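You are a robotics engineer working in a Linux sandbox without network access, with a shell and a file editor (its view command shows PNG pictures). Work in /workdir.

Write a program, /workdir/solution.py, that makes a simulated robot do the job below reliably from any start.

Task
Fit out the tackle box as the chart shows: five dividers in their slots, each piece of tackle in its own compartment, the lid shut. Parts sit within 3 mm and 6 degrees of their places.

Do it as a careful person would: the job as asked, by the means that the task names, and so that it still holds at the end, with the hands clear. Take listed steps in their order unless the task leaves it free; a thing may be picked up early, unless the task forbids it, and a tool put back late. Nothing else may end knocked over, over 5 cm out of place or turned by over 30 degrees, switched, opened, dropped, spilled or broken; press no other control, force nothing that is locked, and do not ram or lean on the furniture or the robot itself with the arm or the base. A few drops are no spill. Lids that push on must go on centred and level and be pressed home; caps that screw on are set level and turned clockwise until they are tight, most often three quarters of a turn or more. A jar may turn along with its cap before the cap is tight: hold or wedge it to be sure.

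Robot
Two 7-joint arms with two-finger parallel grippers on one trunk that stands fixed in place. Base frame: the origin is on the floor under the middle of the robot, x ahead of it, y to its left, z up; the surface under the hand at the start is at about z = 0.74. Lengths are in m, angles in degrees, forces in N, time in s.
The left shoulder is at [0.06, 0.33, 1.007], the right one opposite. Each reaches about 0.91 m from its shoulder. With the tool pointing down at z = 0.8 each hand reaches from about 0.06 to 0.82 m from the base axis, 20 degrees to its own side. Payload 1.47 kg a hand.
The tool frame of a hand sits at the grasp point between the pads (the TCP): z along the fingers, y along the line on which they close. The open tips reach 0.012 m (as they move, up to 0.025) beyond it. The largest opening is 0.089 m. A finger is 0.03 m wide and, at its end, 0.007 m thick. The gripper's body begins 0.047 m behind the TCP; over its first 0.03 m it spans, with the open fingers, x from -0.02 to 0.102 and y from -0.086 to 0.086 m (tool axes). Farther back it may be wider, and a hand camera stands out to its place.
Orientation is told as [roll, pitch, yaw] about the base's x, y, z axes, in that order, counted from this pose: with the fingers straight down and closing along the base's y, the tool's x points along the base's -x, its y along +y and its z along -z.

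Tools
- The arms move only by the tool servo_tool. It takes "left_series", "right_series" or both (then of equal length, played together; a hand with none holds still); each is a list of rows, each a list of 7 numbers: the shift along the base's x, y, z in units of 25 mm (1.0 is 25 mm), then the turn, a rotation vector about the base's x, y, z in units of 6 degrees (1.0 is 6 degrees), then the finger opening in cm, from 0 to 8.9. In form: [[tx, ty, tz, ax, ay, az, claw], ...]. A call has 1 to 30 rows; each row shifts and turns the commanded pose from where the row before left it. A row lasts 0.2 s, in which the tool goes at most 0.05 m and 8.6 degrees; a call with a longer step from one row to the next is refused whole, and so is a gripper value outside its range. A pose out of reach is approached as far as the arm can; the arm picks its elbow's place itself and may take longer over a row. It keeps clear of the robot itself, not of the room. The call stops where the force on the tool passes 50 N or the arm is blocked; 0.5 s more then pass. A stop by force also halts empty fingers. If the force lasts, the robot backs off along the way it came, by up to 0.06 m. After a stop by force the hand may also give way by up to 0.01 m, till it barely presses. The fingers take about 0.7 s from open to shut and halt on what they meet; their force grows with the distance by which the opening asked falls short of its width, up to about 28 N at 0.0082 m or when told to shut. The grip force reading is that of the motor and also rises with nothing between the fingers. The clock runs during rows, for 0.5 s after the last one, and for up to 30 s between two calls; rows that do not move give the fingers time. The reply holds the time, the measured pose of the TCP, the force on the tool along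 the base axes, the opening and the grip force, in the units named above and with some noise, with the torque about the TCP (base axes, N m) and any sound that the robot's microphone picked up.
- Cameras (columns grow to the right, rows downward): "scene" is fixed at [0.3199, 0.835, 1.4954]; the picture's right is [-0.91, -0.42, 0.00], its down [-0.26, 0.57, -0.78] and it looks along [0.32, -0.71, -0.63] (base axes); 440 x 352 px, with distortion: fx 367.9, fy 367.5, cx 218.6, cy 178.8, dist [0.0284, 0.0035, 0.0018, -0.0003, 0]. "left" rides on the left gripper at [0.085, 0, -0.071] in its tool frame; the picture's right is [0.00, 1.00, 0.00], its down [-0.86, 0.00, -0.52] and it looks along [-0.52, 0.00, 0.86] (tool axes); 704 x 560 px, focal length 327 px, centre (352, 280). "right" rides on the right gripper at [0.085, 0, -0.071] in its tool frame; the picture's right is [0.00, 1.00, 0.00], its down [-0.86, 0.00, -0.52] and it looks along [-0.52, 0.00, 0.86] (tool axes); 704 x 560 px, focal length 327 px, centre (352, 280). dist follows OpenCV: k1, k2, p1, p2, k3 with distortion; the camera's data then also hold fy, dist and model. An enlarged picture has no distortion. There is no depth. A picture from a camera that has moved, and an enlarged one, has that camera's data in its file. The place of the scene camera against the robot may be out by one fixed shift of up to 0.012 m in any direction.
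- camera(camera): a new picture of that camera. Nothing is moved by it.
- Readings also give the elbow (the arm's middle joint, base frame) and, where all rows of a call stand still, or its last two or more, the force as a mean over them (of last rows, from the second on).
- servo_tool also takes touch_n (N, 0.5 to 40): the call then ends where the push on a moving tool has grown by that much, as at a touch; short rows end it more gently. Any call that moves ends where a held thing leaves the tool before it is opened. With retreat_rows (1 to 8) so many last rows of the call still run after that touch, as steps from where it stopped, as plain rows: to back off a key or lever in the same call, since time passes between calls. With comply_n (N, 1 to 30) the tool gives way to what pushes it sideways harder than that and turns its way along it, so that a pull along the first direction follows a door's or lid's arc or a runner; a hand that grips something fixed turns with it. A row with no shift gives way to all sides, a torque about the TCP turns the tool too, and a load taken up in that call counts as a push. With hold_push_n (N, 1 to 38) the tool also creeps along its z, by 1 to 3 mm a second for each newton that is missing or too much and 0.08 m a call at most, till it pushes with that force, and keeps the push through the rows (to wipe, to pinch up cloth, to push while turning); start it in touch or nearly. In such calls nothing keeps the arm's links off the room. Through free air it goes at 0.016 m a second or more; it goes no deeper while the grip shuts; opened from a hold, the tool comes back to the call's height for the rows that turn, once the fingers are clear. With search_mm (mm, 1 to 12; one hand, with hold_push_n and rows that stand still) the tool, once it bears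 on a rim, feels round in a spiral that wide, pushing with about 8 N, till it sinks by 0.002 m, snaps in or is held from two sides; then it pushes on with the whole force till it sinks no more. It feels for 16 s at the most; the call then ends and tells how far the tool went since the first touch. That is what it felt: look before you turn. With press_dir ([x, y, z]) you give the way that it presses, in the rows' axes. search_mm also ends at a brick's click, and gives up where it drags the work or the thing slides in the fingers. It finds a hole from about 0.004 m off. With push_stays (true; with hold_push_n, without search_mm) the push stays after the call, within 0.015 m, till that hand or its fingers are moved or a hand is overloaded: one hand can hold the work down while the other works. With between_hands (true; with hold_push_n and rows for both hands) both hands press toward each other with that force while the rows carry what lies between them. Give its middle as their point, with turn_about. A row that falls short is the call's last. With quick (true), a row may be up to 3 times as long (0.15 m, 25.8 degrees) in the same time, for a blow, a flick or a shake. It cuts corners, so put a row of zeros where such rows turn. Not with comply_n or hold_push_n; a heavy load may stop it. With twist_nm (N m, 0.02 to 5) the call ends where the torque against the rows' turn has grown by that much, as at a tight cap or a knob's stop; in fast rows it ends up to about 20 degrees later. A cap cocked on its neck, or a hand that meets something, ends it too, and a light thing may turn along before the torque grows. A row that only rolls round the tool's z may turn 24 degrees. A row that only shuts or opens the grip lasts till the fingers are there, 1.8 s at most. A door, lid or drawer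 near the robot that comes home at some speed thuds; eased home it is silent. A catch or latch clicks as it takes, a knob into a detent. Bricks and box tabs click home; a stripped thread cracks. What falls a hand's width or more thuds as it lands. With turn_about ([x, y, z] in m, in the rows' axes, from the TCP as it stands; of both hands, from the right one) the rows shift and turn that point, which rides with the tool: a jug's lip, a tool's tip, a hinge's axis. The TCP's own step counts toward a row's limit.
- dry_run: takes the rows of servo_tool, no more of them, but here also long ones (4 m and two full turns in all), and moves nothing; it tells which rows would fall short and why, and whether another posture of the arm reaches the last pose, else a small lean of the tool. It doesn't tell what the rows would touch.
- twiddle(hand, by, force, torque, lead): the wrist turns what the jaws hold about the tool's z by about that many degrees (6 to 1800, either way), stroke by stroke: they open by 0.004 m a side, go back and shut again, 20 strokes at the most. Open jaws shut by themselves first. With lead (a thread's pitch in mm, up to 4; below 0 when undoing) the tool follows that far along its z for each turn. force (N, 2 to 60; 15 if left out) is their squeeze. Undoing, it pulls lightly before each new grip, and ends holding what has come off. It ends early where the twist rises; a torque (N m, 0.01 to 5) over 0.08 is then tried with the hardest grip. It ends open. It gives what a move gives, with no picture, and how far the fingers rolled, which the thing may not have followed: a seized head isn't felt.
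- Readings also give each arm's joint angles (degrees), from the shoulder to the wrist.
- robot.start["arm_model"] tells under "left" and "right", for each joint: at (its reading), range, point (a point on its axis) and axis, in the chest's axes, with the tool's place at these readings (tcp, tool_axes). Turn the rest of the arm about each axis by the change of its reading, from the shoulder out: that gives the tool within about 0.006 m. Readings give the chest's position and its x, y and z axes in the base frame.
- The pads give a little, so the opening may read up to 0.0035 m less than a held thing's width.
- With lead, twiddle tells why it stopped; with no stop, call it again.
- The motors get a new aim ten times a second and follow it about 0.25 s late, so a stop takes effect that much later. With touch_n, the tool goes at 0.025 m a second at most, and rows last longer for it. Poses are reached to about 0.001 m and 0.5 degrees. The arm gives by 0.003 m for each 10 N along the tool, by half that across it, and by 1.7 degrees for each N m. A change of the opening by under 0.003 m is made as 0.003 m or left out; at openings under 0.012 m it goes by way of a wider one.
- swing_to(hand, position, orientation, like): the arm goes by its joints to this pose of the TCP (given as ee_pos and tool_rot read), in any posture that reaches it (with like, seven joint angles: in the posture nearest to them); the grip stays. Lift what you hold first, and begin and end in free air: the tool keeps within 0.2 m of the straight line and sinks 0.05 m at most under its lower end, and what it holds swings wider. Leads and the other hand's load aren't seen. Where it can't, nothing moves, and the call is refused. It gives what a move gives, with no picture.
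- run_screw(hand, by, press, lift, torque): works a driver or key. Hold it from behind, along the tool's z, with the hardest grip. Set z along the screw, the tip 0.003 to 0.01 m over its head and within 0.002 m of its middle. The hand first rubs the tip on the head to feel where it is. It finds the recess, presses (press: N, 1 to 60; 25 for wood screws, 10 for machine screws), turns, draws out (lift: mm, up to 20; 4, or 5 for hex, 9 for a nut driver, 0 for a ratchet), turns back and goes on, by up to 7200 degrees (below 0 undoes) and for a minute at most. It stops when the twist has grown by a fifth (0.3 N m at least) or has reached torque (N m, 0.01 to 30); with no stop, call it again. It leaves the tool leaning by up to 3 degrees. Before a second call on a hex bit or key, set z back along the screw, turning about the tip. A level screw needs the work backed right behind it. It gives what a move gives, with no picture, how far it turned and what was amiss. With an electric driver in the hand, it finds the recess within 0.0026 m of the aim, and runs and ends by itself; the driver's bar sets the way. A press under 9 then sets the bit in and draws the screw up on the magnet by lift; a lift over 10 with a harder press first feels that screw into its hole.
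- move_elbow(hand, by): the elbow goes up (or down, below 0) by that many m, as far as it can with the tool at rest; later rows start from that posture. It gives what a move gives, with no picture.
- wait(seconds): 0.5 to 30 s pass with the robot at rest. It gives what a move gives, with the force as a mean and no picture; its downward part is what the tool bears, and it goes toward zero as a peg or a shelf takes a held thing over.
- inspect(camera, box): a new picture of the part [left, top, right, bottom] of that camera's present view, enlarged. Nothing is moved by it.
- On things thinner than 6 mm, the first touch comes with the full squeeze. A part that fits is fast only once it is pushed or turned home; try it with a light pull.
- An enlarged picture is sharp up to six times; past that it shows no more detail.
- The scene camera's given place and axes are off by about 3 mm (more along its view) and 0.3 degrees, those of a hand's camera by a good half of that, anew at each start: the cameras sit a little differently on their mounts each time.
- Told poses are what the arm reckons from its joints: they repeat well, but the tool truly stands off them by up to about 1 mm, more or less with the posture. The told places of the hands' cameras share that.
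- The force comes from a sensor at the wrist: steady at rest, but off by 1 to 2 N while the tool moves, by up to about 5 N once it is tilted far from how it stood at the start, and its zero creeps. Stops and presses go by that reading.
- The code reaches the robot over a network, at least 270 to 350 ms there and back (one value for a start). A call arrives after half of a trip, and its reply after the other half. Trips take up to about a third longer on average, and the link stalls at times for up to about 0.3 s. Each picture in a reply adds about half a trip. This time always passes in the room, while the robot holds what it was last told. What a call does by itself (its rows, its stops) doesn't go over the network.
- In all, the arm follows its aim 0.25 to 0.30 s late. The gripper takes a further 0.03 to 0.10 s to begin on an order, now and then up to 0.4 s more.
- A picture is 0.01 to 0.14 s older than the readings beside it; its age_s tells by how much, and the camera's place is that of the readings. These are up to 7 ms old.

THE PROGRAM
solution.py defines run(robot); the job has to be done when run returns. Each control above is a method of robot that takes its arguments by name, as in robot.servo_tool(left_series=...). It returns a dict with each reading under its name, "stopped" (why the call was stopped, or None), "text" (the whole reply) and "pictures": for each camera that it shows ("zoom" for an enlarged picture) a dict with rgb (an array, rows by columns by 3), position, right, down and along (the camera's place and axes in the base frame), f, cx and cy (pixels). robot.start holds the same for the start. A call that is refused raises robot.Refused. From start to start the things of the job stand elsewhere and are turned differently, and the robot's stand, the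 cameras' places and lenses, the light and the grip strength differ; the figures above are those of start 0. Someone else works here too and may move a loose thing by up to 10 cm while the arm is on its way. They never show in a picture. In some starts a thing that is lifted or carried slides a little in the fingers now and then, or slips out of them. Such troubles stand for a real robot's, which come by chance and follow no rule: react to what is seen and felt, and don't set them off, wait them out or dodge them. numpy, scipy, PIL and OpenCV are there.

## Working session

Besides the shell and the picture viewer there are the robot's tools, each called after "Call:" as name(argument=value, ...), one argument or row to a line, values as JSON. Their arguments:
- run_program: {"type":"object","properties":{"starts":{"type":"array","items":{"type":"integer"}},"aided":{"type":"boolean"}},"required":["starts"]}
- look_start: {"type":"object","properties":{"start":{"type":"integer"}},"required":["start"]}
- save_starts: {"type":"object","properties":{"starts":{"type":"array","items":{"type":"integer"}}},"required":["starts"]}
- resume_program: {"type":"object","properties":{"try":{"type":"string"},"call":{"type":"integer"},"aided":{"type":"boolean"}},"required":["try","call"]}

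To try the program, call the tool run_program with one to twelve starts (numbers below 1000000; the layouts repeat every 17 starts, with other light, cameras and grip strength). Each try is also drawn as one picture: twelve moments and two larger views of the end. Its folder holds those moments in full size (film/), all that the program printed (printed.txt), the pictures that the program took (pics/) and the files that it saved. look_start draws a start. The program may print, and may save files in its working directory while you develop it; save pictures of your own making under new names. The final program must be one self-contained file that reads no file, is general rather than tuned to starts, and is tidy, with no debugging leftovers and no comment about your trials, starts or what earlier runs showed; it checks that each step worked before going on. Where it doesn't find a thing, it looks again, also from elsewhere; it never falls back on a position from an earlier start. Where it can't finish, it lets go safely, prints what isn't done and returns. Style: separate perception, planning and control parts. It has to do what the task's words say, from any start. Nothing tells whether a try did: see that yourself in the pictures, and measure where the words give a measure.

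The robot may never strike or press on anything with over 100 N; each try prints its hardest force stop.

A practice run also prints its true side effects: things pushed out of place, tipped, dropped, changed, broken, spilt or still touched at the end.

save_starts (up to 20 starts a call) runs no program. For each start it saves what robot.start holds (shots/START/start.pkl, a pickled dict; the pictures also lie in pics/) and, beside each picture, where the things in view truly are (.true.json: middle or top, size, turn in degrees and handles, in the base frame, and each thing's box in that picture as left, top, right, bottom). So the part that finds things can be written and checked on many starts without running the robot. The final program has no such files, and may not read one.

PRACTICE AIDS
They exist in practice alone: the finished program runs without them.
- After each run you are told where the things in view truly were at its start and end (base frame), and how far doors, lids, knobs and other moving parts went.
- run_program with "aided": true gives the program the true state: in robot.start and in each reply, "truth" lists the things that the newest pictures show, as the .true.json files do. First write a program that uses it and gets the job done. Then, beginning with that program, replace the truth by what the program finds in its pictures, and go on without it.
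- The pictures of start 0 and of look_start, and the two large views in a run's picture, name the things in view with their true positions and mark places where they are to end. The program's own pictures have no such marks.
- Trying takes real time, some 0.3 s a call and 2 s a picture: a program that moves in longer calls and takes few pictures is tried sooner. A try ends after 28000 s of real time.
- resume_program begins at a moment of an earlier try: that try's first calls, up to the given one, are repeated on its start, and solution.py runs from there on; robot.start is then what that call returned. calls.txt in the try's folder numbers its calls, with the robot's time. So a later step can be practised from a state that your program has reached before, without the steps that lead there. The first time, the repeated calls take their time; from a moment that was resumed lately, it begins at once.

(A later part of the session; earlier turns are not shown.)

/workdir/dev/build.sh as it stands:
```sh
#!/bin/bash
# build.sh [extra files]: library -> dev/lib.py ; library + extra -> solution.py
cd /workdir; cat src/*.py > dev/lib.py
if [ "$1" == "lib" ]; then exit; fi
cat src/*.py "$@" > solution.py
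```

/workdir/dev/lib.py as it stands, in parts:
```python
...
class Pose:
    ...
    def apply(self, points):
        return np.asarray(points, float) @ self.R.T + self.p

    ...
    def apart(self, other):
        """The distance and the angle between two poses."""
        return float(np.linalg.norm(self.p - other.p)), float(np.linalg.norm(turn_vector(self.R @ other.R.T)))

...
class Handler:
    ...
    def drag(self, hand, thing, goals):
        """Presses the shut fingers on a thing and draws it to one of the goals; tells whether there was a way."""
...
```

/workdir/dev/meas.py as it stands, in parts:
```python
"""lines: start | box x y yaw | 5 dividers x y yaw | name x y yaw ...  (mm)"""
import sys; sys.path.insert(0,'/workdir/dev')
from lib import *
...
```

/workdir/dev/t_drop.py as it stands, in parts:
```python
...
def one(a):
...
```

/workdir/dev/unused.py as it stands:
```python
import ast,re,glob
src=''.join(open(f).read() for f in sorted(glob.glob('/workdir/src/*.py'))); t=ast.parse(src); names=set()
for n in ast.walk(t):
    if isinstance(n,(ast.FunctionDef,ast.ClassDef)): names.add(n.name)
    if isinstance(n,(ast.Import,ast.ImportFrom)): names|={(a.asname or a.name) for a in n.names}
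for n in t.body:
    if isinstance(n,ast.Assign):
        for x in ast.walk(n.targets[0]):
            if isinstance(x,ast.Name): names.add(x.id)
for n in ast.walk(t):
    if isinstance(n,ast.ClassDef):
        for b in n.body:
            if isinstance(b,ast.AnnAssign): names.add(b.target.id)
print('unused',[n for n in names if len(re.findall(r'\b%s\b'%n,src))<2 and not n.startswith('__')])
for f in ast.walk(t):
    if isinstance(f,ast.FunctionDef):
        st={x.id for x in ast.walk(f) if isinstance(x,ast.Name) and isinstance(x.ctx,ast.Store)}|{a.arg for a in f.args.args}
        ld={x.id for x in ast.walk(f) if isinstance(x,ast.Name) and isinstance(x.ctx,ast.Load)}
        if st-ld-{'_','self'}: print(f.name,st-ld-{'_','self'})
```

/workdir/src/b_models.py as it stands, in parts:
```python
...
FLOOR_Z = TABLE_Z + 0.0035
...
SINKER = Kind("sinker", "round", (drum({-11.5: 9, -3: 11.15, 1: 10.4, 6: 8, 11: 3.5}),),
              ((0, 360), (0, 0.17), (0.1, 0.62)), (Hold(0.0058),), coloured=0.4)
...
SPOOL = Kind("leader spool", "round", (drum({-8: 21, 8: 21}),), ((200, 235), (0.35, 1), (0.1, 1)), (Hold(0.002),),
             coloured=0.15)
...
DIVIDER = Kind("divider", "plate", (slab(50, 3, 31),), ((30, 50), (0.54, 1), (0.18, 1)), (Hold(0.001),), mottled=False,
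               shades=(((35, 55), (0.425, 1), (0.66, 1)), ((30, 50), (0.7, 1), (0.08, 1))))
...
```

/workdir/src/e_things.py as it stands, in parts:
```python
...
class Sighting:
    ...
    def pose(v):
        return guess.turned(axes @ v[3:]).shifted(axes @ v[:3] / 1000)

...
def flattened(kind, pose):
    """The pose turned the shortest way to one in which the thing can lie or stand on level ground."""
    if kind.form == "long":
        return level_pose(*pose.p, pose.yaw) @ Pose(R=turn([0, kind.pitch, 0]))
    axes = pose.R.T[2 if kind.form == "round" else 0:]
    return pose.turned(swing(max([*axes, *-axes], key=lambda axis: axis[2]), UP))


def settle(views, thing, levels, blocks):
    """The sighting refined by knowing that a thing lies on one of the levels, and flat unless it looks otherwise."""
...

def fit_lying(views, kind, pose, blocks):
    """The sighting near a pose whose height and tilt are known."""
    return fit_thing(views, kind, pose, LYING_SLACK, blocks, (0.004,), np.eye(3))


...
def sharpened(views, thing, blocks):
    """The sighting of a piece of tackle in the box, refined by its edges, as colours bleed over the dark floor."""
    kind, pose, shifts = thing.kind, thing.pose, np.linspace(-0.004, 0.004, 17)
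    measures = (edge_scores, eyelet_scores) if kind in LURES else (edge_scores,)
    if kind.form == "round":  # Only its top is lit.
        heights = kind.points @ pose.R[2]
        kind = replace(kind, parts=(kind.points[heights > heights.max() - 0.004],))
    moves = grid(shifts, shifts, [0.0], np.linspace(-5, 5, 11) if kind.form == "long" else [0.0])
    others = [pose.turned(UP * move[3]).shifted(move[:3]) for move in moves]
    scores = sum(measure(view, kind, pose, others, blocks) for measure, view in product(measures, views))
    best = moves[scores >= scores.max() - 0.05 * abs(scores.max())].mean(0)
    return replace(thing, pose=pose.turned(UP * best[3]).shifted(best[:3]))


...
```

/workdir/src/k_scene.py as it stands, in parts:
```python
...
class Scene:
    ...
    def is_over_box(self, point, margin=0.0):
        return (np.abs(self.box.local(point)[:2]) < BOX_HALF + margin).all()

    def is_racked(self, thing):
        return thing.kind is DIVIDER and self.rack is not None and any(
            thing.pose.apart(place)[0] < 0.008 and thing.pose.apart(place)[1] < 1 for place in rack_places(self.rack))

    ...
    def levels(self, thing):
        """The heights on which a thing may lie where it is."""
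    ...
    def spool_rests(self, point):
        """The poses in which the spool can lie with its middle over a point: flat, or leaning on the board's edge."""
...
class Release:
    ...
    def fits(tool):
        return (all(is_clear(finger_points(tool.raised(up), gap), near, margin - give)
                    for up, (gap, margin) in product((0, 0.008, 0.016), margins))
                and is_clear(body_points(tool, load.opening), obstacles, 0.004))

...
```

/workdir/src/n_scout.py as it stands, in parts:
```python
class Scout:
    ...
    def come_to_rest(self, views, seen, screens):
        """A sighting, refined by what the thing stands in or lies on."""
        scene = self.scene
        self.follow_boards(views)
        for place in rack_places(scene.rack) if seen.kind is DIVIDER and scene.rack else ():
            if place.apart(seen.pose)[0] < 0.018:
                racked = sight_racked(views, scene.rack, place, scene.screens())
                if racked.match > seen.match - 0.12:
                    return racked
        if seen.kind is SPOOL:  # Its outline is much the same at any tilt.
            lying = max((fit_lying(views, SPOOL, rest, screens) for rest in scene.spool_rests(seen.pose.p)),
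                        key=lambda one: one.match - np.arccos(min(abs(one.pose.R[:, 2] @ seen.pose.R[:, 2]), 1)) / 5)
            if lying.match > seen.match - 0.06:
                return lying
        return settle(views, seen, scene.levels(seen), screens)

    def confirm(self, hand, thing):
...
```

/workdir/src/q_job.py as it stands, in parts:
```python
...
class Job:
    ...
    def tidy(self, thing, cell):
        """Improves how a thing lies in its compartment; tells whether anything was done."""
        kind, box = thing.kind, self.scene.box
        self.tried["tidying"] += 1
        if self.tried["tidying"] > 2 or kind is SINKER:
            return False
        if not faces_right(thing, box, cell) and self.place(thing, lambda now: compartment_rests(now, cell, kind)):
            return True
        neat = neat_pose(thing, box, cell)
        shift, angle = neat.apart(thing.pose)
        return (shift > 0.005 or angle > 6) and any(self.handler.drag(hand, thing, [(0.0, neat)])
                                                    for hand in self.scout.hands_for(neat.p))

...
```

```bash
cd /workdir; python3 - <<'E'
import sys; sys.path.insert(0,'/workdir/dev'); from ed import *
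sub('src/n_scout.py','''        if seen.kind is SPOOL:  # Its outline is much the same at any tilt.
            lying = max((fit_lying(views, SPOOL, rest, screens) for rest in scene.spool_rests(seen.pose.p)),
                        key=lambda one: one.match - np.arccos(min(abs(one.pose.R[:, 2] @ seen.pose.R[:, 2]), 1)) / 5)
            if lying.match > seen.match - 0.06:
                return lying
        return settle(views, seen, scene.levels(seen), screens)
''','''        lying = (seen.kind is SPOOL and settle_spool(views, seen, scene.spool_rests(seen.pose.p), screens)
                 or settle(views, seen, scene.levels(seen), screens))
        return sharpened(views, lying, screens) if scene.is_on_box_floor(lying) else lying
''')
sub('src/e_things.py','''def fit_lying(views, kind, pose, blocks):''','''def settle_spool(views, spool, rests, blocks):
    """The sighting of the spool in the best of the rests, as its outline tells little of its tilt; None if none fits."""
    lying = max((fit_lying(views, SPOOL, rest, blocks) for rest in rests),
                key=lambda one: one.match - np.arccos(min(abs(one.pose.R[:, 2] @ spool.pose.R[:, 2]), 1)) / 5)
    return lying if lying.match > spool.match - 0.06 else None


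def fit_lying(views, kind, pose, blocks):''')
sub('src/e_things.py','''as its outline tells little of its tilt; None if none fits."""''','''as its outline tells little of its tilt; else None."""''')
sub('src/e_things.py','''    """The sighting of a piece of tackle in the box, refined by its edges, as colours bleed over the dark floor."""
    kind, pose, shifts''','''    """The sighting of a piece of tackle in the box, refined by its edges, as colours bleed over the dark floor."""
    if thing.kind in (DIVIDER, SINKER):
        return thing
    kind, pose, shifts''')
sub('src/k_scene.py','''    def is_racked(self, thing):''','''    def is_on_box_floor(self, thing):
        return (self.is_over_box(thing.pose.p) and thing.pose.apply(thing.kind.points)[:, 2].min() < FLOOR_Z + 0.002
                and flattened(thing.kind, thing.pose).apart(thing.pose)[1] < 5)

    def is_racked(self, thing):''')
sub('src/q_job.py','''(shift > 0.005 or angle > 6) and any(self.handler.drag(hand, thing, [(0.0, neat)])
                                                    for hand''','''(shift > 0.0024 or angle > 4.5) and any(self.handler.drag(hand, thing, [(0.0, neat)])
                                                       for hand''')
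E
dev/build.sh lib; awk 'length>120' src/*.py; python3 dev/unused.py; cat dev/t_inbox.py; cat dev/meas.py
```

```text
unused ['run']
from t_drop import *
# in-box estimate vs truth, in the box frame
def one2(a):
    kind,vs,sc,th,t=load(a)
    if not t or not sc.is_over_box(np.array(t['centre'])) or t['centre'][2]>.758: return None
    b=[x for v in vs for x in v.d['truth'] if x['name']=='tackle box']
    if not b: return None
    s=sight_again(vs,th,sc.things,sc.screens(th))
    if s is None: return None
    s=FS(sc).come_to_rest(vs,s,sc.screens(th))
    tb=level_pose(*b[0]['centre'][:2],RIM_Z,b[0]['yaw']+90)
    e=(sc.box.local(s.pose.p)-tb.local(t['centre']))*1000
    return a,e[0],e[1],0 if kind.form=='round' else wrap(s.pose.yaw-t['yaw']-180),s.match,t['tilt']
if __name__=='__main__':
    runs=sys.argv[2:] or '031_start20 031_start21 031_start22 031_start23 031_start24 032_start25 032_start26 032_start34 032_start20 033_start27 033_start29 033_start31 033_start32 033_start33 036_start35 036_start37 036_start49'.split()
    names=[k.name for k in TACKLE] if sys.argv[1]=='all' else sys.argv[1].split(',')
    with mp.Pool(2) as p: R=[r for r in p.map(one2,list(cases(runs,names))) if r]
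    for n in names:
        A=np.array([r[1:] for r in R if r[0][1]==n])
        print('%-12s n%d mean'%(n,len(A)),A[:,:4].mean(0).round(1),'sd',A[:,:3].std(0).round(1),'y:',' '.join('%.0f'%x for x in A[:,1]),'x:',' '.join('%.0f'%x for x in A[:,0]))
    import pickle; pickle.dump(R,open('/tmp/inbox.pkl','wb'))
"""lines: start | box x y yaw | 5 dividers x y yaw | name x y yaw ...  (mm)"""
import sys; sys.path.insert(0,'/workdir/dev')
from lib import *
SL=[(0,1),(1,2),(2,3),(0,4),(1,5)]
CELL=dict(mi=(2,0,3),pe=(2,3,6),cr=(1,0,2),po=(1,2,5),si=(1,5,6),tu=(0,0,1),fl=(0,1,4),sp=(0,4,6))
for l in sys.stdin:
    if not l.strip(): continue
    s,b,d,t=l.split('|'); b=[float(x) for x in b.split()]; box=level_pose(b[0]/1000,b[1]/1000,RIM_Z,b[2]+90)
    d=np.array(d.split(),float).reshape(-1,3); errs=[];got=set()
    for x,y,yaw in d:
        e,sl=min((np.linalg.norm(divider_seat(box,*sl).p[:2]*1000-[x,y]),sl) for sl in SL); got.add(sl); errs.append((e,abs(wrap(yaw-b[2],180))))
    out=[]
    for w in t.split(','):
        w=w.split(); lane,a,c=CELL[w[0]]; o=box.local([float(w[1])/1000,float(w[2])/1000,0])[:2]*1000-[lane_x(lane)*1000,(slot_y(a)+slot_y(c))*500]
        out.append('%s %.0f,%.0f'%(w[0],*o)+(' y%.0f'%wrap(float(w[3])-b[2]) if len(w)>3 else ''))
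    print(s,'slots',len(got),'div max %.1fmm %.0fdeg |'%tuple(np.max(errs,0)),' | '.join(out))
```

```bash
cd /workdir; time python3 dev/t_inbox.py all 2>&1 | cut -c1-230; grep -n "SINKER\b" src/b_models.py; sed -n '/^SINKER/,/^[A-Z]* = /p' src/b_models.py | head -20; cat start0/pics/000_scene.true.json 2>/dev/null | head -5; ls shots | head -20
```

```text
minnow       n16 mean [ 1.1 -0.1 -0.1  0.8] sd [0.7 0.8 0.4] y: -0 -0 1 -1 -0 0 -1 -1 1 0 -1 1 1 -0 -1 1 x: 1 2 2 1 1 1 -1 1 1 1 2 2 1 1 0 0
pencil       n19 mean [-0.  -0.4 -0.1  0.8] sd [0.7 0.6 0.5] y: 0 -1 -1 -0 -1 0 -1 -1 -1 -2 0 -0 0 0 -1 -0 -1 0 -0 x: 1 0 0 1 -1 1 -1 -0 -1 0 -0 -0 -0 -1 0 -1 -1 0 0
crank        n25 mean [-0.1 -0.7 -0.1  0.8] sd [0.7 0.8 1. ] y: -0 -0 -2 -1 -1 -1 -1 0 -2 -1 -1 -2 -1 -1 -1 -1 -1 -0 -1 1 1 -2 -1 -0 -1 x: -1 -1 0 0 -0 -0 -1 -1 1 1 -0 1 1 -1 -0 1 0 -0 -2 -0 0 0 0 -0 0
popper       n16 mean [-0.1 -0.3 -0.4  0.9] sd [0.7 0.9 0.5] y: -1 0 0 -1 1 0 0 -2 -0 1 -2 -1 -0 1 -1 -0 x: 0 -1 1 1 0 -1 -1 -0 0 -0 -0 -0 1 -1 0 -1
sinker       n18 mean [-2.   2.4  0.   0.7] sd [1.7 1.6 0. ] y: 3 -1 -0 3 3 5 4 1 2 3 4 -0 2 1 4 3 2 2 x: -2 -5 1 -3 -2 -2 -5 -4 -3 -1 -2 1 -2 -0 -3 -3 1 -1
bead tub     n17 mean [-0.6  0.2  0.   0.8] sd [0.8 0.8 0. ] y: -0 0 1 0 -1 -1 1 0 2 1 1 -0 -1 -0 2 -0 -0 x: -0 -1 -1 -1 0 -0 -0 -2 0 0 -2 -0 -2 -0 0 -1 0
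float        n16 mean [-0.1 -0.3 -0.1  0.8] sd [0.5 0.5 0.4] y: -1 -0 -1 0 -0 -0 -0 0 -0 0 -1 -0 1 -0 -1 -0 x: -1 0 1 -0 -1 -0 -0 -0 1 1 -0 -1 -0 0 -0 0
leader spool n16 mean [-0.1 -0.   0.   0.9] sd [0.8 0.5 0. ] y: -0 -0 1 -0 -0 0 0 1 -0 1 -0 -1 -0 -1 0 -0 x: 1 0 1 0 -1 -0 -1 -1 1 1 -0 0 -1 -1 -0 0
249:SINKER = Kind("sinker", "round", (drum({-11.5: 9, -3: 11.15, 1: 10.4, 6: 8, 11: 3.5}),),
255:SNUG = (SINKER, CRANK)  # The fingers that hold these fill a lane from wall to wall.
257:TACKLE = (*LURES, SINKER, TUB, FLOAT, SPOOL)
SINKER = Kind("sinker", "round", (drum({-11.5: 9, -3: 11.15, 1: 10.4, 6: 8, 11: 3.5}),),
              ((0, 360), (0, 0.17), (0.1, 0.62)), (Hold(0.0058),), coloured=0.4)
TUB = Kind("bead tub", "round", (drum({-11: 12, 5.5: 12}), drum({5.5: 13, 11: 13})), ((240, 290), (0.3, 1), (0.08, 1)),
0
1
10
11
12
13
14
15
16
2
3
4
5
6
7
8
9
real	7m22.745s
user	9m49.747s
sys	0m6.896s
```

```bash
cd /workdir; dev/build.sh dev/hooks.py
```

```text
(no output)
```

Call:
run_program(
  starts=[120,122,127,128,129,130,133,134,135],
  aided=true,
)

```text
start 120: the program ran to its end; ended at 1012 s after 511 calls; force stops 0; side effects: none; picture: runs/038_start120/film.png
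truly, at the start (base frame, m): tackle box middle [0.592, -0.021, 0.758], turned -90.0 degrees; yellow divider middle [0.565, 0.3, 0.767], turned -90.0 degrees; yellow divider middle [0.565, 0.26, 0.767], turned -90.0 degrees; yellow divider middle [0.565, 0.22, 0.767], turned -90.0 degrees; yellow divider middle [0.565, 0.18, 0.767], turned -90.0 degrees; yellow divider middle [0.565, 0.14, 0.767], turned -90.0 degrees; green minnow lure middle [0.432, -0.373, 0.748], turned -76.0 degrees; pink pencil lure middle [0.54, -0.285, 0.76], turned -90.0 degrees; orange crank lure middle [0.53, -0.404, 0.76], turned -90.0 degrees; red popper lure middle [0.522, -0.494, 0.748], turned 38.0 degrees; bell sinker middle [0.583, -0.405, 0.763], turned -90.0 degrees; purple bead tub middle [0.405, -0.122, 0.751], turned -123.0 degrees; white float middle [0.703, -0.292, 0.749], turned -170.0 degrees; blue leader spool middle [0.68, -0.417, 0.758], turned 121.0 degrees; tackle box lid middle [0.727, -0.021, 0.847], turned to 125.0 degrees (shut 0.0, open 125.0); tackle board middle [0.565, -0.335, 0.75], turned -90.0 degrees
truly, at the end (base frame, m): tackle box middle [0.588, -0.021, 0.758], turned -91.0 degrees; yellow divider middle [0.536, 0.055, 0.759], turned -91.0 degrees; yellow divider middle [0.589, 0.017, 0.759], turned -91.0 degrees; yellow divider middle [0.642, -0.021, 0.759], turned 89.0 degrees; yellow divider middle [0.534, -0.058, 0.759], turned -91.0 degrees; yellow divider middle [0.588, -0.096, 0.759], turned -91.0 degrees; green minnow lure middle [0.644, 0.036, 0.752], turned -93.0 degrees; pink pencil lure middle [0.642, -0.077, 0.752], turned -91.0 degrees; orange crank lure middle [0.589, 0.056, 0.752], turned -93.0 degrees; red popper lure middle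 [0.587, -0.038, 0.752], turned -89.0 degrees; bell sinker middle [0.588, -0.116, 0.755], turned 163.0 degrees; purple bead tub middle [0.537, 0.073, 0.755], turned -171.0 degrees; white float middle [0.534, 0.0, 0.752], turned -92.0 degrees; blue leader spool middle [0.533, -0.095, 0.752], turned 126.0 degrees; tackle board middle [0.565, -0.335, 0.75], turned -90.0 degrees; divider board middle [0.565, 0.218, 0.75], turned -90.0 degrees
truly, parts that move: tackle box lid turns from 0 (shut) to 125 (open) degrees: 125 at the start, -0 to 125 on the way, -0 at the end
[191] drag pencil True 1 641,-82,836 y-1 l0 5s
[326] drag bead tub True 1 526,65,845 y-0 l15 5s
[342] drag bead tub True 1 535,73,843 y0 l0 7s
[420] set down minnow 450,-20,748
END min 1,1,1 y-2 t0 | pen 1,2,1 y0 t0 | cra -0,1,1 y-2 t0 | pop -1,2,1 y2 t0 | sin 2,-0,0 t0 | bea 1,-2,1 t0 | flo -0,1,0 y-1 t19 | lea 0,1,1 t0 lid []
[511] The tackle box is fitted out and shut.
calls 511 t 1011.4 real 749

start 122: the program ran to its end; ended at 1270 s after 659 calls; force stops 0; side effects: none; picture: runs/038_start122/film.png
truly, at the start (base frame, m): tackle box middle [0.54, 0.051, 0.758], turned -77.0 degrees; yellow divider middle [0.514, 0.399, 0.767], turned -85.0 degrees; yellow divider middle [0.518, 0.359, 0.767], turned -85.0 degrees; yellow divider middle [0.521, 0.319, 0.767], turned -85.0 degrees; yellow divider middle [0.524, 0.279, 0.767], turned -85.0 degrees; yellow divider middle [0.528, 0.239, 0.767], turned -85.0 degrees; green minnow lure middle [0.646, -0.149, 0.748], turned -78.0 degrees; pink pencil lure middle [0.49, -0.185, 0.76], turned -90.0 degrees; orange crank lure middle [0.48, -0.304, 0.76], turned -90.0 degrees; red popper lure middle [0.414, -0.217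, 0.76], turned -168.0 degrees; bell sinker middle [0.533, -0.305, 0.763], turned -90.0 degrees; purple bead tub middle [0.655, -0.228, 0.751], turned 74.0 degrees; white float middle [0.372, -0.096, 0.748], turned 59.0 degrees; blue leader spool middle [0.633, -0.306, 0.757], turned 167.0 degrees; tackle board middle [0.515, -0.235, 0.75], turned -90.0 degrees; tackle box lid middle [0.671, 0.08, 0.847], turned to 125.0 degrees (shut 0.0, open 125.0)
truly, at the end (base frame, m): tackle box middle [0.531, 0.051, 0.758], turned -78.0 degrees; yellow divider middle [0.463, 0.113, 0.759], turned -78.0 degrees; yellow divider middle [0.523, 0.088, 0.759], turned -78.0 degrees; yellow divider middle [0.584, 0.062, 0.759], turned 103.0 degrees; yellow divider middle [0.487, 0.003, 0.759], turned -78.0 degrees; yellow divider middle [0.547, -0.023, 0.759], turned -78.0 degrees; green minnow lure middle [0.57, 0.118, 0.752], turned -78.0 degrees; pink pencil lure middle [0.595, 0.009, 0.752], turned -77.0 degrees; orange crank lure middle [0.515, 0.128, 0.752], turned -73.0 degrees; red popper lure middle [0.535, 0.035, 0.752], turned -79.0 degrees; purple bead tub middle [0.459, 0.131, 0.755], turned 39.0 degrees; white float middle [0.475, 0.063, 0.752], turned -78.0 degrees; blue leader spool middle [0.493, -0.034, 0.752], turned -180.0 degrees; divider board middle [0.521, 0.321, 0.75], turned -85.0 degrees; tackle board middle [0.515, -0.235, 0.75], turned -90.0 degrees
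truly, parts that move: tackle box lid turns from 0 (shut) to 125 (open) degrees: 125 at the start, -0 to 125 on the way, -0 at the end
[99] Setback: the divider slipped out.
[125] drag divider True 6 474,78,871 y0 l0 7s
[142] Setback: the divider has moved.
[167] set down divider 399,30,742
[185] set down divider 401,30,757
[202] Setback: the divider slipped out.
[314] drag minnow True 1 571,131,837 y58 l0 7s
[362] drag pencil True 1 596,3,837 y102 l0 7s
[384] Setback: the fingers missed the crank.
[524] drag bead tub True 1 459,134,842 y-0 l0 5s
[573] drag float True 1 476,46,837 y102 l0 5s
[588] drag float True 1 475,46,837 y-78 l0 5s
END min -2,0,1 y0 t0 | pen -0,3,1 y1 t0 | cra 0,3,1 y5 t0 | pop 1,2,1 y-1 t0 | bea 0,-2,1 t0 | flo 2,5,0 y0 t19 | lea -1,1,1 t0 lid [-0.0]
[659] The tackle box is fitted out and shut.
calls 659 t 1269.6 real 858

start 127: the program ran to its end; ended at 911 s after 464 calls; force stops 0; side effects: none; picture: runs/038_start127/film.png
truly, at the start (base frame, m): tackle box middle [0.623, -0.016, 0.758], turned -89.0 degrees; yellow divider middle [0.603, 0.299, 0.767], turned -91.0 degrees; yellow divider middle [0.603, 0.259, 0.767], turned -91.0 degrees; yellow divider middle [0.603, 0.219, 0.767], turned -91.0 degrees; yellow divider middle [0.602, 0.179, 0.767], turned -91.0 degrees; yellow divider middle [0.602, 0.139, 0.767], turned -91.0 degrees; green minnow lure middle [0.513, -0.265, 0.76], turned -79.0 degrees; pink pencil lure middle [0.59, -0.285, 0.76], turned -90.0 degrees; orange crank lure middle [0.58, -0.404, 0.76], turned -90.0 degrees; red popper lure middle [0.479, -0.083, 0.748], turned 19.0 degrees; bell sinker middle [0.633, -0.405, 0.763], turned -90.0 degrees; purple bead tub middle [0.463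, -0.46, 0.751], turned 123.0 degrees; white float middle [0.697, -0.477, 0.748], turned -146.0 degrees; blue leader spool middle [0.764, -0.367, 0.748], turned 70.0 degrees; divider board middle [0.603, 0.219, 0.75], turned -91.0 degrees; tackle box lid middle [0.757, -0.014, 0.847], turned to 125.0 degrees (shut 0.0, open 125.0)
truly, at the end (base frame, m): tackle box middle [0.619, -0.016, 0.758], turned -90.0 degrees; yellow divider middle [0.565, 0.059, 0.759], turned -90.0 degrees; yellow divider middle [0.619, 0.021, 0.759], turned -90.0 degrees; yellow divider middle [0.673, -0.016, 0.759], turned 91.0 degrees; yellow divider middle [0.566, -0.055, 0.759], turned -90.0 degrees; yellow divider middle [0.62, -0.092, 0.759], turned -90.0 degrees; green minnow lure middle [0.673, 0.043, 0.752], turned -92.0 degrees; pink pencil lure middle [0.675, -0.072, 0.752], turned -92.0 degrees; orange crank lure middle [0.618, 0.059, 0.752], turned -86.0 degrees; red popper lure middle [0.618, -0.036, 0.752], turned -89.0 degrees; purple bead tub middle [0.565, 0.08, 0.755], turned 83.0 degrees; white float middle [0.566, 0.002, 0.751], turned -91.0 degrees; blue leader spool middle [0.566, -0.093, 0.752], turned 111.0 degrees; tackle board middle [0.615, -0.335, 0.75], turned -90.0 degrees; divider board middle [0.603, 0.22, 0.75], turned -90.0 degrees
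truly, parts that move: tackle box lid turns from 0 (shut) to 125 (open) degrees: 125 at the start, -0 to 125 on the way, -0 at the end
[337] drag bead tub True 1 558,80,842 y-0 l0 5s
[362] Setback: the float slipped out.
[377] Setback: the fingers missed the float.
END min 0,2,1 y-2 t0 | pen 2,1,1 y-2 t0 | cra -1,-1,1 y4 t0 | pop -1,-1,1 y1 t0 | sin 1,-0,0 t0 | bea -0,1,1 t0 | flo 1,-1,-1 y-1 t90 | lea 1,-1,1 t0 lid [-0.0]
[464] The tackle box is fitted out and shut.
calls 464 t 910.9 real 702

start 128: the program ran to its end; ended at 905 s after 455 calls; force stops 0; side effects: none; picture: runs/038_start128/film.png
truly, at the start (base frame, m): tackle box middle [0.645, -0.085, 0.758], turned -101.0 degrees; yellow divider middle [0.615, 0.25, 0.767], turned -90.0 degrees; yellow divider middle [0.615, 0.21, 0.767], turned -90.0 degrees; yellow divider middle [0.615, 0.17, 0.767], turned -90.0 degrees; yellow divider middle [0.615, 0.13, 0.767], turned -90.0 degrees; yellow divider middle [0.615, 0.09, 0.767], turned -90.0 degrees; green minnow lure middle [0.458, -0.174, 0.748], turned -73.0 degrees; pink pencil lure middle [0.621, -0.336, 0.76], turned -97.0 degrees; orange crank lure middle [0.597, -0.453, 0.76], turned -97.0 degrees; red popper lure middle [0.733, -0.396, 0.76], turned 159.0 degrees; bell sinker middle [0.65, -0.46, 0.763], turned -97.0 degrees; purple bead tub middle [0.456, -0.518, 0.751], turned 144.0 degrees; white float middle [0.503, -0.426, 0.751], turned -175.0 degrees; blue leader spool middle [0.465, -0.267, 0.748], turned -164.0 degrees; tackle board middle [0.64, -0.389, 0.75], turned -97.0 degrees; divider board middle [0.615, 0.17, 0.75], turned -90.0 degrees
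truly, at the end (base frame, m): tackle box middle [0.639, -0.084, 0.758], turned -102.0 degrees; yellow divider middle [0.602, 0.001, 0.759], turned -102.0 degrees; yellow divider middle [0.647, -0.047, 0.759], turned -102.0 degrees; yellow divider middle [0.693, -0.095, 0.759], turned -102.0 degrees; yellow divider middle [0.579, -0.11, 0.759], turned -102.0 degrees; yellow divider middle [0.624, -0.158, 0.759], turned -102.0 degrees; green minnow lure middle [0.703, -0.038, 0.752], turned -102.0 degrees; pink pencil lure middle [0.682, -0.149, 0.752], turned -100.0 degrees; orange crank lure middle [0.654, -0.006, 0.752], turned -101.0 degrees; red popper lure middle [0.635, -0.101, 0.752], turned -103.0 degrees; purple bead tub middle [0.606, 0.019, 0.755], turned -3.0 degrees; white float middle [0.591, -0.055, 0.752], turned -102.0 degrees; blue leader spool middle [0.57, -0.147, 0.752], turned 139.0 degrees; tackle board middle [0.64, -0.389, 0.75], turned -97.0 degrees
truly, parts that move: tackle box lid turns from 0 (shut) to 125 (open) degrees: 125 at the start, -0 to 125 on the way, -0 at the end
[189] drag minnow True 1 708,-24,838 y-11 l15 5s
[357] drag bead tub True 1 604,12,847 y0 l15 5s
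END min -1,1,1 y0 t0 | pen 2,3,1 y2 t0 | cra -2,3,1 y1 t0 | pop -0,1,1 y-1 t0 | bea 0,-1,1 t0 | flo 1,-0,0 y0 t19 | lea -0,0,1 t0 lid [-0.0]
[455] The tackle box is fitted out and shut.
calls 455 t 904.5 real 663

start 129: the program ran to its end; ended at 1304 s after 652 calls; force stops 0; side effects: none; picture: runs/038_start129/film.png
truly, at the start (base frame, m): tackle box middle [0.481, -0.006, 0.758], turned -93.0 degrees; yellow divider middle [0.467, 0.344, 0.767], turned -96.0 degrees; yellow divider middle [0.463, 0.304, 0.767], turned -96.0 degrees; yellow divider middle [0.459, 0.264, 0.767], turned -96.0 degrees; yellow divider middle [0.455, 0.225, 0.767], turned -96.0 degrees; yellow divider middle [0.451, 0.185, 0.767], turned -96.0 degrees; green minnow lure middle [0.293, -0.26, 0.748], turned 103.0 degrees; pink pencil lure middle [0.44, -0.235, 0.76], turned -90.0 degrees; orange crank lure middle [0.43, -0.354, 0.76], turned -90.0 degrees; red popper lure middle [0.438, -0.441, 0.748], turned -60.0 degrees; bell sinker middle [0.483, -0.355, 0.763], turned -90.0 degrees; purple bead tub middle [0.592, -0.297, 0.751], turned -78.0 degrees; white float middle [0.615, -0.413, 0.748], turned 64.0 degrees; blue leader spool middle [0.598, -0.178, 0.748], turned 120.0 degrees; tackle box lid middle [0.615, -0.014, 0.847], turned to 125.0 degrees (shut 0.0, open 125.0); tackle board middle [0.465, -0.285, 0.75], turned -90.0 degrees
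truly, at the end (base frame, m): tackle box middle [0.474, -0.011, 0.758], turned -91.0 degrees; yellow divider middle [0.421, 0.065, 0.759], turned -90.0 degrees; yellow divider middle [0.475, 0.027, 0.759], turned -90.0 degrees; yellow divider middle [0.528, -0.012, 0.759], turned 89.0 degrees; yellow divider middle [0.42, -0.048, 0.759], turned -90.0 degrees; yellow divider middle [0.473, -0.087, 0.759], turned 89.0 degrees; green minnow lure middle [0.527, 0.046, 0.752], turned -91.0 degrees; pink pencil lure middle [0.526, -0.066, 0.752], turned -90.0 degrees; orange crank lure middle [0.475, 0.066, 0.752], turned -93.0 degrees; red popper lure middle [0.472, -0.029, 0.752], turned -89.0 degrees; bell sinker middle [0.473, -0.105, 0.755], turned -154.0 degrees; purple bead tub middle [0.421, 0.086, 0.755], turned -81.0 degrees; white float middle [0.418, 0.009, 0.752], turned -91.0 degrees; blue leader spool middle [0.419, -0.086, 0.752], turned 77.0 degrees; tackle board middle [0.465, -0.285, 0.75], turned -90.0 degrees; divider board middle [0.458, 0.257, 0.75], turned -95.0 degrees
truly, parts that move: tackle box lid turns from 0 (shut) to 125 (open) degrees: 125 at the start, -0 to 125 on the way, -0 at the end
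[54] Setback: the divider slipped out.
[77] Setback: the fingers missed the divider.
[96] set down divider 339,1,741
[115] set down divider 341,-1,757
[252] Setback: the divider didn't go in.
[256] set down divider 340,-10,756
[328] drag minnow True 1 528,56,836 y-1 l1 8s
[349] Setback: the pencil slipped out.
[456] Setback: the sinker slipped out.
[535] drag float True 1 420,-4,840 y89 l0 6s
[584] set down sinker 340,-10,754
END min -2,1,1 y0 t0 | pen -1,3,1 y1 t0 | cra -0,1,1 y-2 t0 | pop -2,1,1 y2 t0 | sin 1,1,0 t0 | bea -1,1,1 t0 | flo -2,0,0 y0 t19 | lea 0,0,1 t0 lid []
[652] The tackle box is fitted out and shut.
calls 652 t 1303.7 real 877

start 130: the program ran to its end; ended at 989 s after 503 calls; force stops 0; side effects: none; picture: runs/038_start130/film.png
truly, at the start (base frame, m): tackle box middle [0.638, -0.003, 0.758], turned -93.0 degrees; yellow divider middle [0.605, 0.333, 0.767], turned -91.0 degrees; yellow divider middle [0.604, 0.293, 0.767], turned -91.0 degrees; yellow divider middle [0.604, 0.253, 0.767], turned -91.0 degrees; yellow divider middle [0.603, 0.213, 0.767], turned -91.0 degrees; yellow divider middle [0.602, 0.173, 0.767], turned -91.0 degrees; green minnow lure middle [0.463, -0.209, 0.748], turned 131.0 degrees; pink pencil lure middle [0.614, -0.234, 0.76], turned -96.0 degrees; orange crank lure middle [0.591, -0.351, 0.76], turned -96.0 degrees; red popper lure middle [0.763, -0.297, 0.748], turned -96.0 degrees; bell sinker middle [0.644, -0.358, 0.763], turned -96.0 degrees; purple bead tub middle [0.448, -0.291, 0.751], turned -151.0 degrees; white float middle [0.486, -0.133, 0.748], turned 177.0 degrees; blue leader spool middle [0.736, -0.415, 0.758], turned 115.0 degrees; tackle board middle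 [0.633, -0.286, 0.75], turned -96.0 degrees; divider board middle [0.604, 0.253, 0.75], turned -91.0 degrees
truly, at the end (base frame, m): tackle box middle [0.633, -0.001, 0.758], turned -93.0 degrees; yellow divider middle [0.583, 0.077, 0.759], turned -93.0 degrees; yellow divider middle [0.635, 0.037, 0.759], turned -93.0 degrees; yellow divider middle [0.687, -0.003, 0.759], turned 87.0 degrees; yellow divider middle [0.577, -0.036, 0.759], turned -93.0 degrees; yellow divider middle [0.629, -0.076, 0.759], turned -93.0 degrees; green minnow lure middle [0.689, 0.054, 0.752], turned -93.0 degrees; pink pencil lure middle [0.684, -0.059, 0.752], turned -93.0 degrees; orange crank lure middle [0.637, 0.077, 0.752], turned -94.0 degrees; red popper lure middle [0.632, -0.02, 0.752], turned -93.0 degrees; purple bead tub middle [0.584, 0.096, 0.755], turned 174.0 degrees; white float middle [0.579, 0.021, 0.752], turned -93.0 degrees; blue leader spool middle [0.574, -0.074, 0.752], turned -38.0 degrees; divider board middle [0.603, 0.252, 0.75], turned -91.0 degrees; tackle board middle [0.633, -0.286, 0.75], turned -96.0 degrees
truly, parts that move: tackle box lid turns from 0 (shut) to 125 (open) degrees: 125 at the start, -0 to 125 on the way, -0 at the end
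[98] Setback: the divider can't be put down as it sits in the fingers.
[103] set down divider 501,0,755
[221] drag minnow True 1 691,68,838 y-3 l15 6s
[266] drag pencil True 1 683,-64,838 y-3 l0 5s
[438] drag popper True 7 763,-281,832 y118 l0 8s
END min -1,1,1 y0 t0 | pen -0,2,1 y0 t0 | cra -0,2,1 y-1 t0 | pop -0,-0,1 y0 t0 | sin -0,2,0 t0 | bea -0,-1,1 t0 | flo -1,0,0 y0 t19 | lea -1,0,1 t0 lid []
[503] The tackle box is fitted out and shut.
calls 503 t 988.8 real 715

start 133: the program ran to its end; ended at 244 s after 101 calls; force stops 0; side effects: none; picture: runs/038_start133/film.png
truly, at the start (base frame, m): tackle box middle [0.541, 0.023, 0.758], turned -83.0 degrees; yellow divider middle [0.538, 0.349, 0.767], turned -96.0 degrees; yellow divider middle [0.534, 0.309, 0.767], turned -96.0 degrees; yellow divider middle [0.53, 0.269, 0.767], turned -96.0 degrees; yellow divider middle [0.526, 0.229, 0.767], turned -96.0 degrees; yellow divider middle [0.522, 0.19, 0.767], turned -96.0 degrees; green minnow lure middle [0.621, -0.241, 0.76], turned 101.0 degrees; pink pencil lure middle [0.49, -0.235, 0.76], turned -90.0 degrees; orange crank lure middle [0.48, -0.354, 0.76], turned -90.0 degrees; red popper lure middle [0.372, -0.103, 0.748], turned 8.0 degrees; bell sinker middle [0.533, -0.355, 0.763], turned -90.0 degrees; purple bead tub middle [0.656, -0.33, 0.751], turned 122.0 degrees; white float middle [0.471, -0.47, 0.748], turned 83.0 degrees; blue leader spool middle [0.691, -0.153, 0.748], turned -3.0 degrees; tackle board middle [0.515, -0.285, 0.75], turned -90.0 degrees; tackle box lid middle [0.675, 0.038, 0.847], turned to 125.0 degrees (shut 0.0, open 125.0)
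truly, at the end (base frame, m): tackle box middle [0.541, 0.023, 0.758], turned -83.0 degrees; yellow divider middle [0.538, 0.349, 0.767], turned -96.0 degrees; yellow divider middle [0.534, 0.309, 0.767], turned -96.0 degrees; yellow divider middle [0.53, 0.269, 0.767], turned -96.0 degrees; yellow divider middle [0.526, 0.229, 0.767], turned -96.0 degrees; yellow divider middle [0.522, 0.19, 0.767], turned -96.0 degrees; green minnow lure middle [0.621, -0.241, 0.76], turned 101.0 degrees; pink pencil lure middle [0.49, -0.235, 0.76], turned -90.0 degrees; orange crank lure middle [0.48, -0.354, 0.76], turned -90.0 degrees; red popper lure middle [0.372, -0.103, 0.748], turned 8.0 degrees; bell sinker middle [0.533, -0.355, 0.763], turned -90.0 degrees; purple bead tub middle [0.656, -0.33, 0.751], turned 122.0 degrees; white float middle [0.471, -0.47, 0.748], turned 83.0 degrees; blue leader spool middle [0.691, -0.153, 0.748], turned -3.0 degrees; tackle board middle [0.515, -0.285, 0.75], turned -90.0 degrees; divider board middle [0.53, 0.269, 0.75], turned -96.0 degrees
truly, parts that move: tackle box lid turns from 0 (shut) to 125 (open) degrees: 125 at the start, 125 to 125 on the way, 125 at the end
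[34] Setback: the left camera couldn't be set against the box.
[67] Setback: the left camera couldn't be set against the box.
[100] Setback: the left camera couldn't be set against the box.
[101] Not done: the dividers; the tackle; the lid.
calls 101 t 244.1 real 293

start 134: the program ran to its end; ended at 1035 s after 489 calls; force stops 0; side effects: none; picture: runs/038_start134/film.png
truly, at the start (base frame, m): tackle box middle [0.631, -0.041, 0.758], turned -110.0 degrees; yellow divider middle [0.615, 0.3, 0.767], turned -90.0 degrees; yellow divider middle [0.615, 0.26, 0.767], turned -90.0 degrees; yellow divider middle [0.615, 0.22, 0.767], turned -90.0 degrees; yellow divider middle [0.615, 0.18, 0.767], turned -90.0 degrees; yellow divider middle [0.615, 0.14, 0.767], turned -90.0 degrees; green minnow lure middle [0.479, -0.428, 0.748], turned -90.0 degrees; pink pencil lure middle [0.59, -0.285, 0.76], turned -90.0 degrees; orange crank lure middle [0.58, -0.404, 0.76], turned -90.0 degrees; red popper lure middle [0.746, -0.366, 0.748], turned 95.0 degrees; bell sinker middle [0.633, -0.405, 0.763], turned -90.0 degrees; purple bead tub middle [0.464, -0.145, 0.751], turned -125.0 degrees; white float middle [0.776, -0.233, 0.748], turned -29.0 degrees; blue leader spool middle [0.53, -0.335, 0.76], turned -128.0 degrees; tackle board middle [0.615, -0.335, 0.75], turned -90.0 degrees; divider board middle [0.615, 0.22, 0.75], turned -90.0 degrees
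truly, at the end (base frame, m): tackle box middle [0.63, -0.042, 0.758], turned -111.0 degrees; yellow divider middle [0.607, 0.047, 0.759], turned -111.0 degrees; yellow divider middle [0.644, -0.008, 0.759], turned -111.0 degrees; yellow divider middle [0.68, -0.062, 0.759], turned 68.0 degrees; yellow divider middle [0.566, -0.058, 0.759], turned -111.0 degrees; yellow divider middle [0.603, -0.112, 0.759], turned -111.0 degrees; green minnow lure middle [0.702, -0.008, 0.752], turned -113.0 degrees; pink pencil lure middle [0.661, -0.114, 0.752], turned -111.0 degrees; orange crank lure middle [0.658, 0.028, 0.752], turned -109.0 degrees; red popper lure middle [0.623, -0.059, 0.752], turned -111.0 degrees; purple bead tub middle [0.614, 0.065, 0.755], turned 169.0 degrees; white float middle [0.588, -0.006, 0.752], turned -111.0 degrees; blue leader spool middle [0.552, -0.094, 0.752], turned 45.0 degrees; tackle board middle [0.615, -0.335, 0.75], turned -90.0 degrees; divider board middle [0.615, 0.217, 0.75], turned -90.0 degrees
truly, parts that move: tackle box lid turns from 0 (shut) to 125 (open) degrees: 125 at the start, -0 to 125 on the way, -0 at the end
[215] drag pencil True 1 658,-118,835 y-21 l0 6s
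[363] drag popper True 7 745,-383,831 y61 l0 9s
[406] Setback: the fingers missed the float.
[426] set down float 500,10,748
END min 1,0,1 y-2 t0 | pen 1,1,1 y0 t0 | cra 1,-1,1 y2 t0 | pop -0,0,1 y0 t0 | sin -1,2,0 t0 | bea 1,-1,1 t0 | flo 2,-0,0 y0 t54 | lea -0,-0,1 t0 lid [-0.0]
[489] The tackle box is fitted out and shut.
calls 489 t 1034.8 real 720

start 135: the program ran to its end; ended at 861 s after 437 calls; force stops 0; side effects: none; picture: runs/038_start135/film.png
truly, at the start (base frame, m): tackle box middle [0.593, -0.033, 0.758], turned -89.0 degrees; yellow divider middle [0.534, 0.338, 0.767], turned -80.0 degrees; yellow divider middle [0.54, 0.299, 0.767], turned -80.0 degrees; yellow divider middle [0.547, 0.26, 0.767], turned -80.0 degrees; yellow divider middle [0.554, 0.22, 0.767], turned -80.0 degrees; yellow divider middle [0.561, 0.181, 0.767], turned -80.0 degrees; green minnow lure middle [0.689, -0.442, 0.748], turned 4.0 degrees; pink pencil lure middle [0.54, -0.235, 0.76], turned -90.0 degrees; orange crank lure middle [0.53, -0.354, 0.76], turned -90.0 degrees; red popper lure middle [0.615, -0.212, 0.762], turned -117.0 degrees; bell sinker middle [0.583, -0.355, 0.763], turned -90.0 degrees; purple bead tub middle [0.459, -0.088, 0.751], turned 39.0 degrees; white float middle [0.749, -0.361, 0.748], turned 135.0 degrees; blue leader spool middle [0.459, -0.374, 0.76], turned -92.0 degrees; tackle board middle [0.565, -0.285, 0.75], turned -90.0 degrees; tackle box lid middle [0.727, -0.031, 0.847], turned to 125.0 degrees (shut 0.0, open 125.0)
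truly, at the end (base frame, m): tackle box middle [0.587, -0.034, 0.758], turned -89.0 degrees; yellow divider middle [0.533, 0.041, 0.759], turned -90.0 degrees; yellow divider middle [0.587, 0.004, 0.759], turned -90.0 degrees; yellow divider middle [0.641, -0.033, 0.759], turned 91.0 degrees; yellow divider middle [0.534, -0.071, 0.759], turned -89.0 degrees; yellow divider middle [0.588, -0.109, 0.759], turned -90.0 degrees; green minnow lure middle [0.641, 0.023, 0.752], turned -90.0 degrees; pink pencil lure middle [0.643, -0.089, 0.752], turned -90.0 degrees; orange crank lure middle [0.587, 0.043, 0.752], turned -89.0 degrees; red popper lure middle [0.586, -0.052, 0.752], turned -88.0 degrees; purple bead tub middle [0.533, 0.06, 0.755], turned 10.0 degrees; white float middle [0.534, -0.015, 0.752], turned -89.0 degrees; blue leader spool middle [0.535, -0.11, 0.752], turned -46.0 degrees; tackle board middle [0.565, -0.285, 0.75], turned -90.0 degrees; divider board middle [0.547, 0.26, 0.75], turned -80.0 degrees
truly, parts that move: tackle box lid turns from 0 (shut) to 125 (open) degrees: 125 at the start, -0 to 125 on the way, -0 at the end
[185] drag minnow True 1 642,35,836 y91 l0 6s
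END min 1,-1,1 y-1 t0 | pen 1,1,1 y-1 t0 | cra 1,1,1 y0 t0 | pop -1,1,1 y1 t0 | bea 2,0,1 t0 | flo 1,1,0 y0 t19 | lea 1,1,1 t0 lid [-0.0]
[437] The tackle box is fitted out and shut.
calls 437 t 861.1 real 661
```

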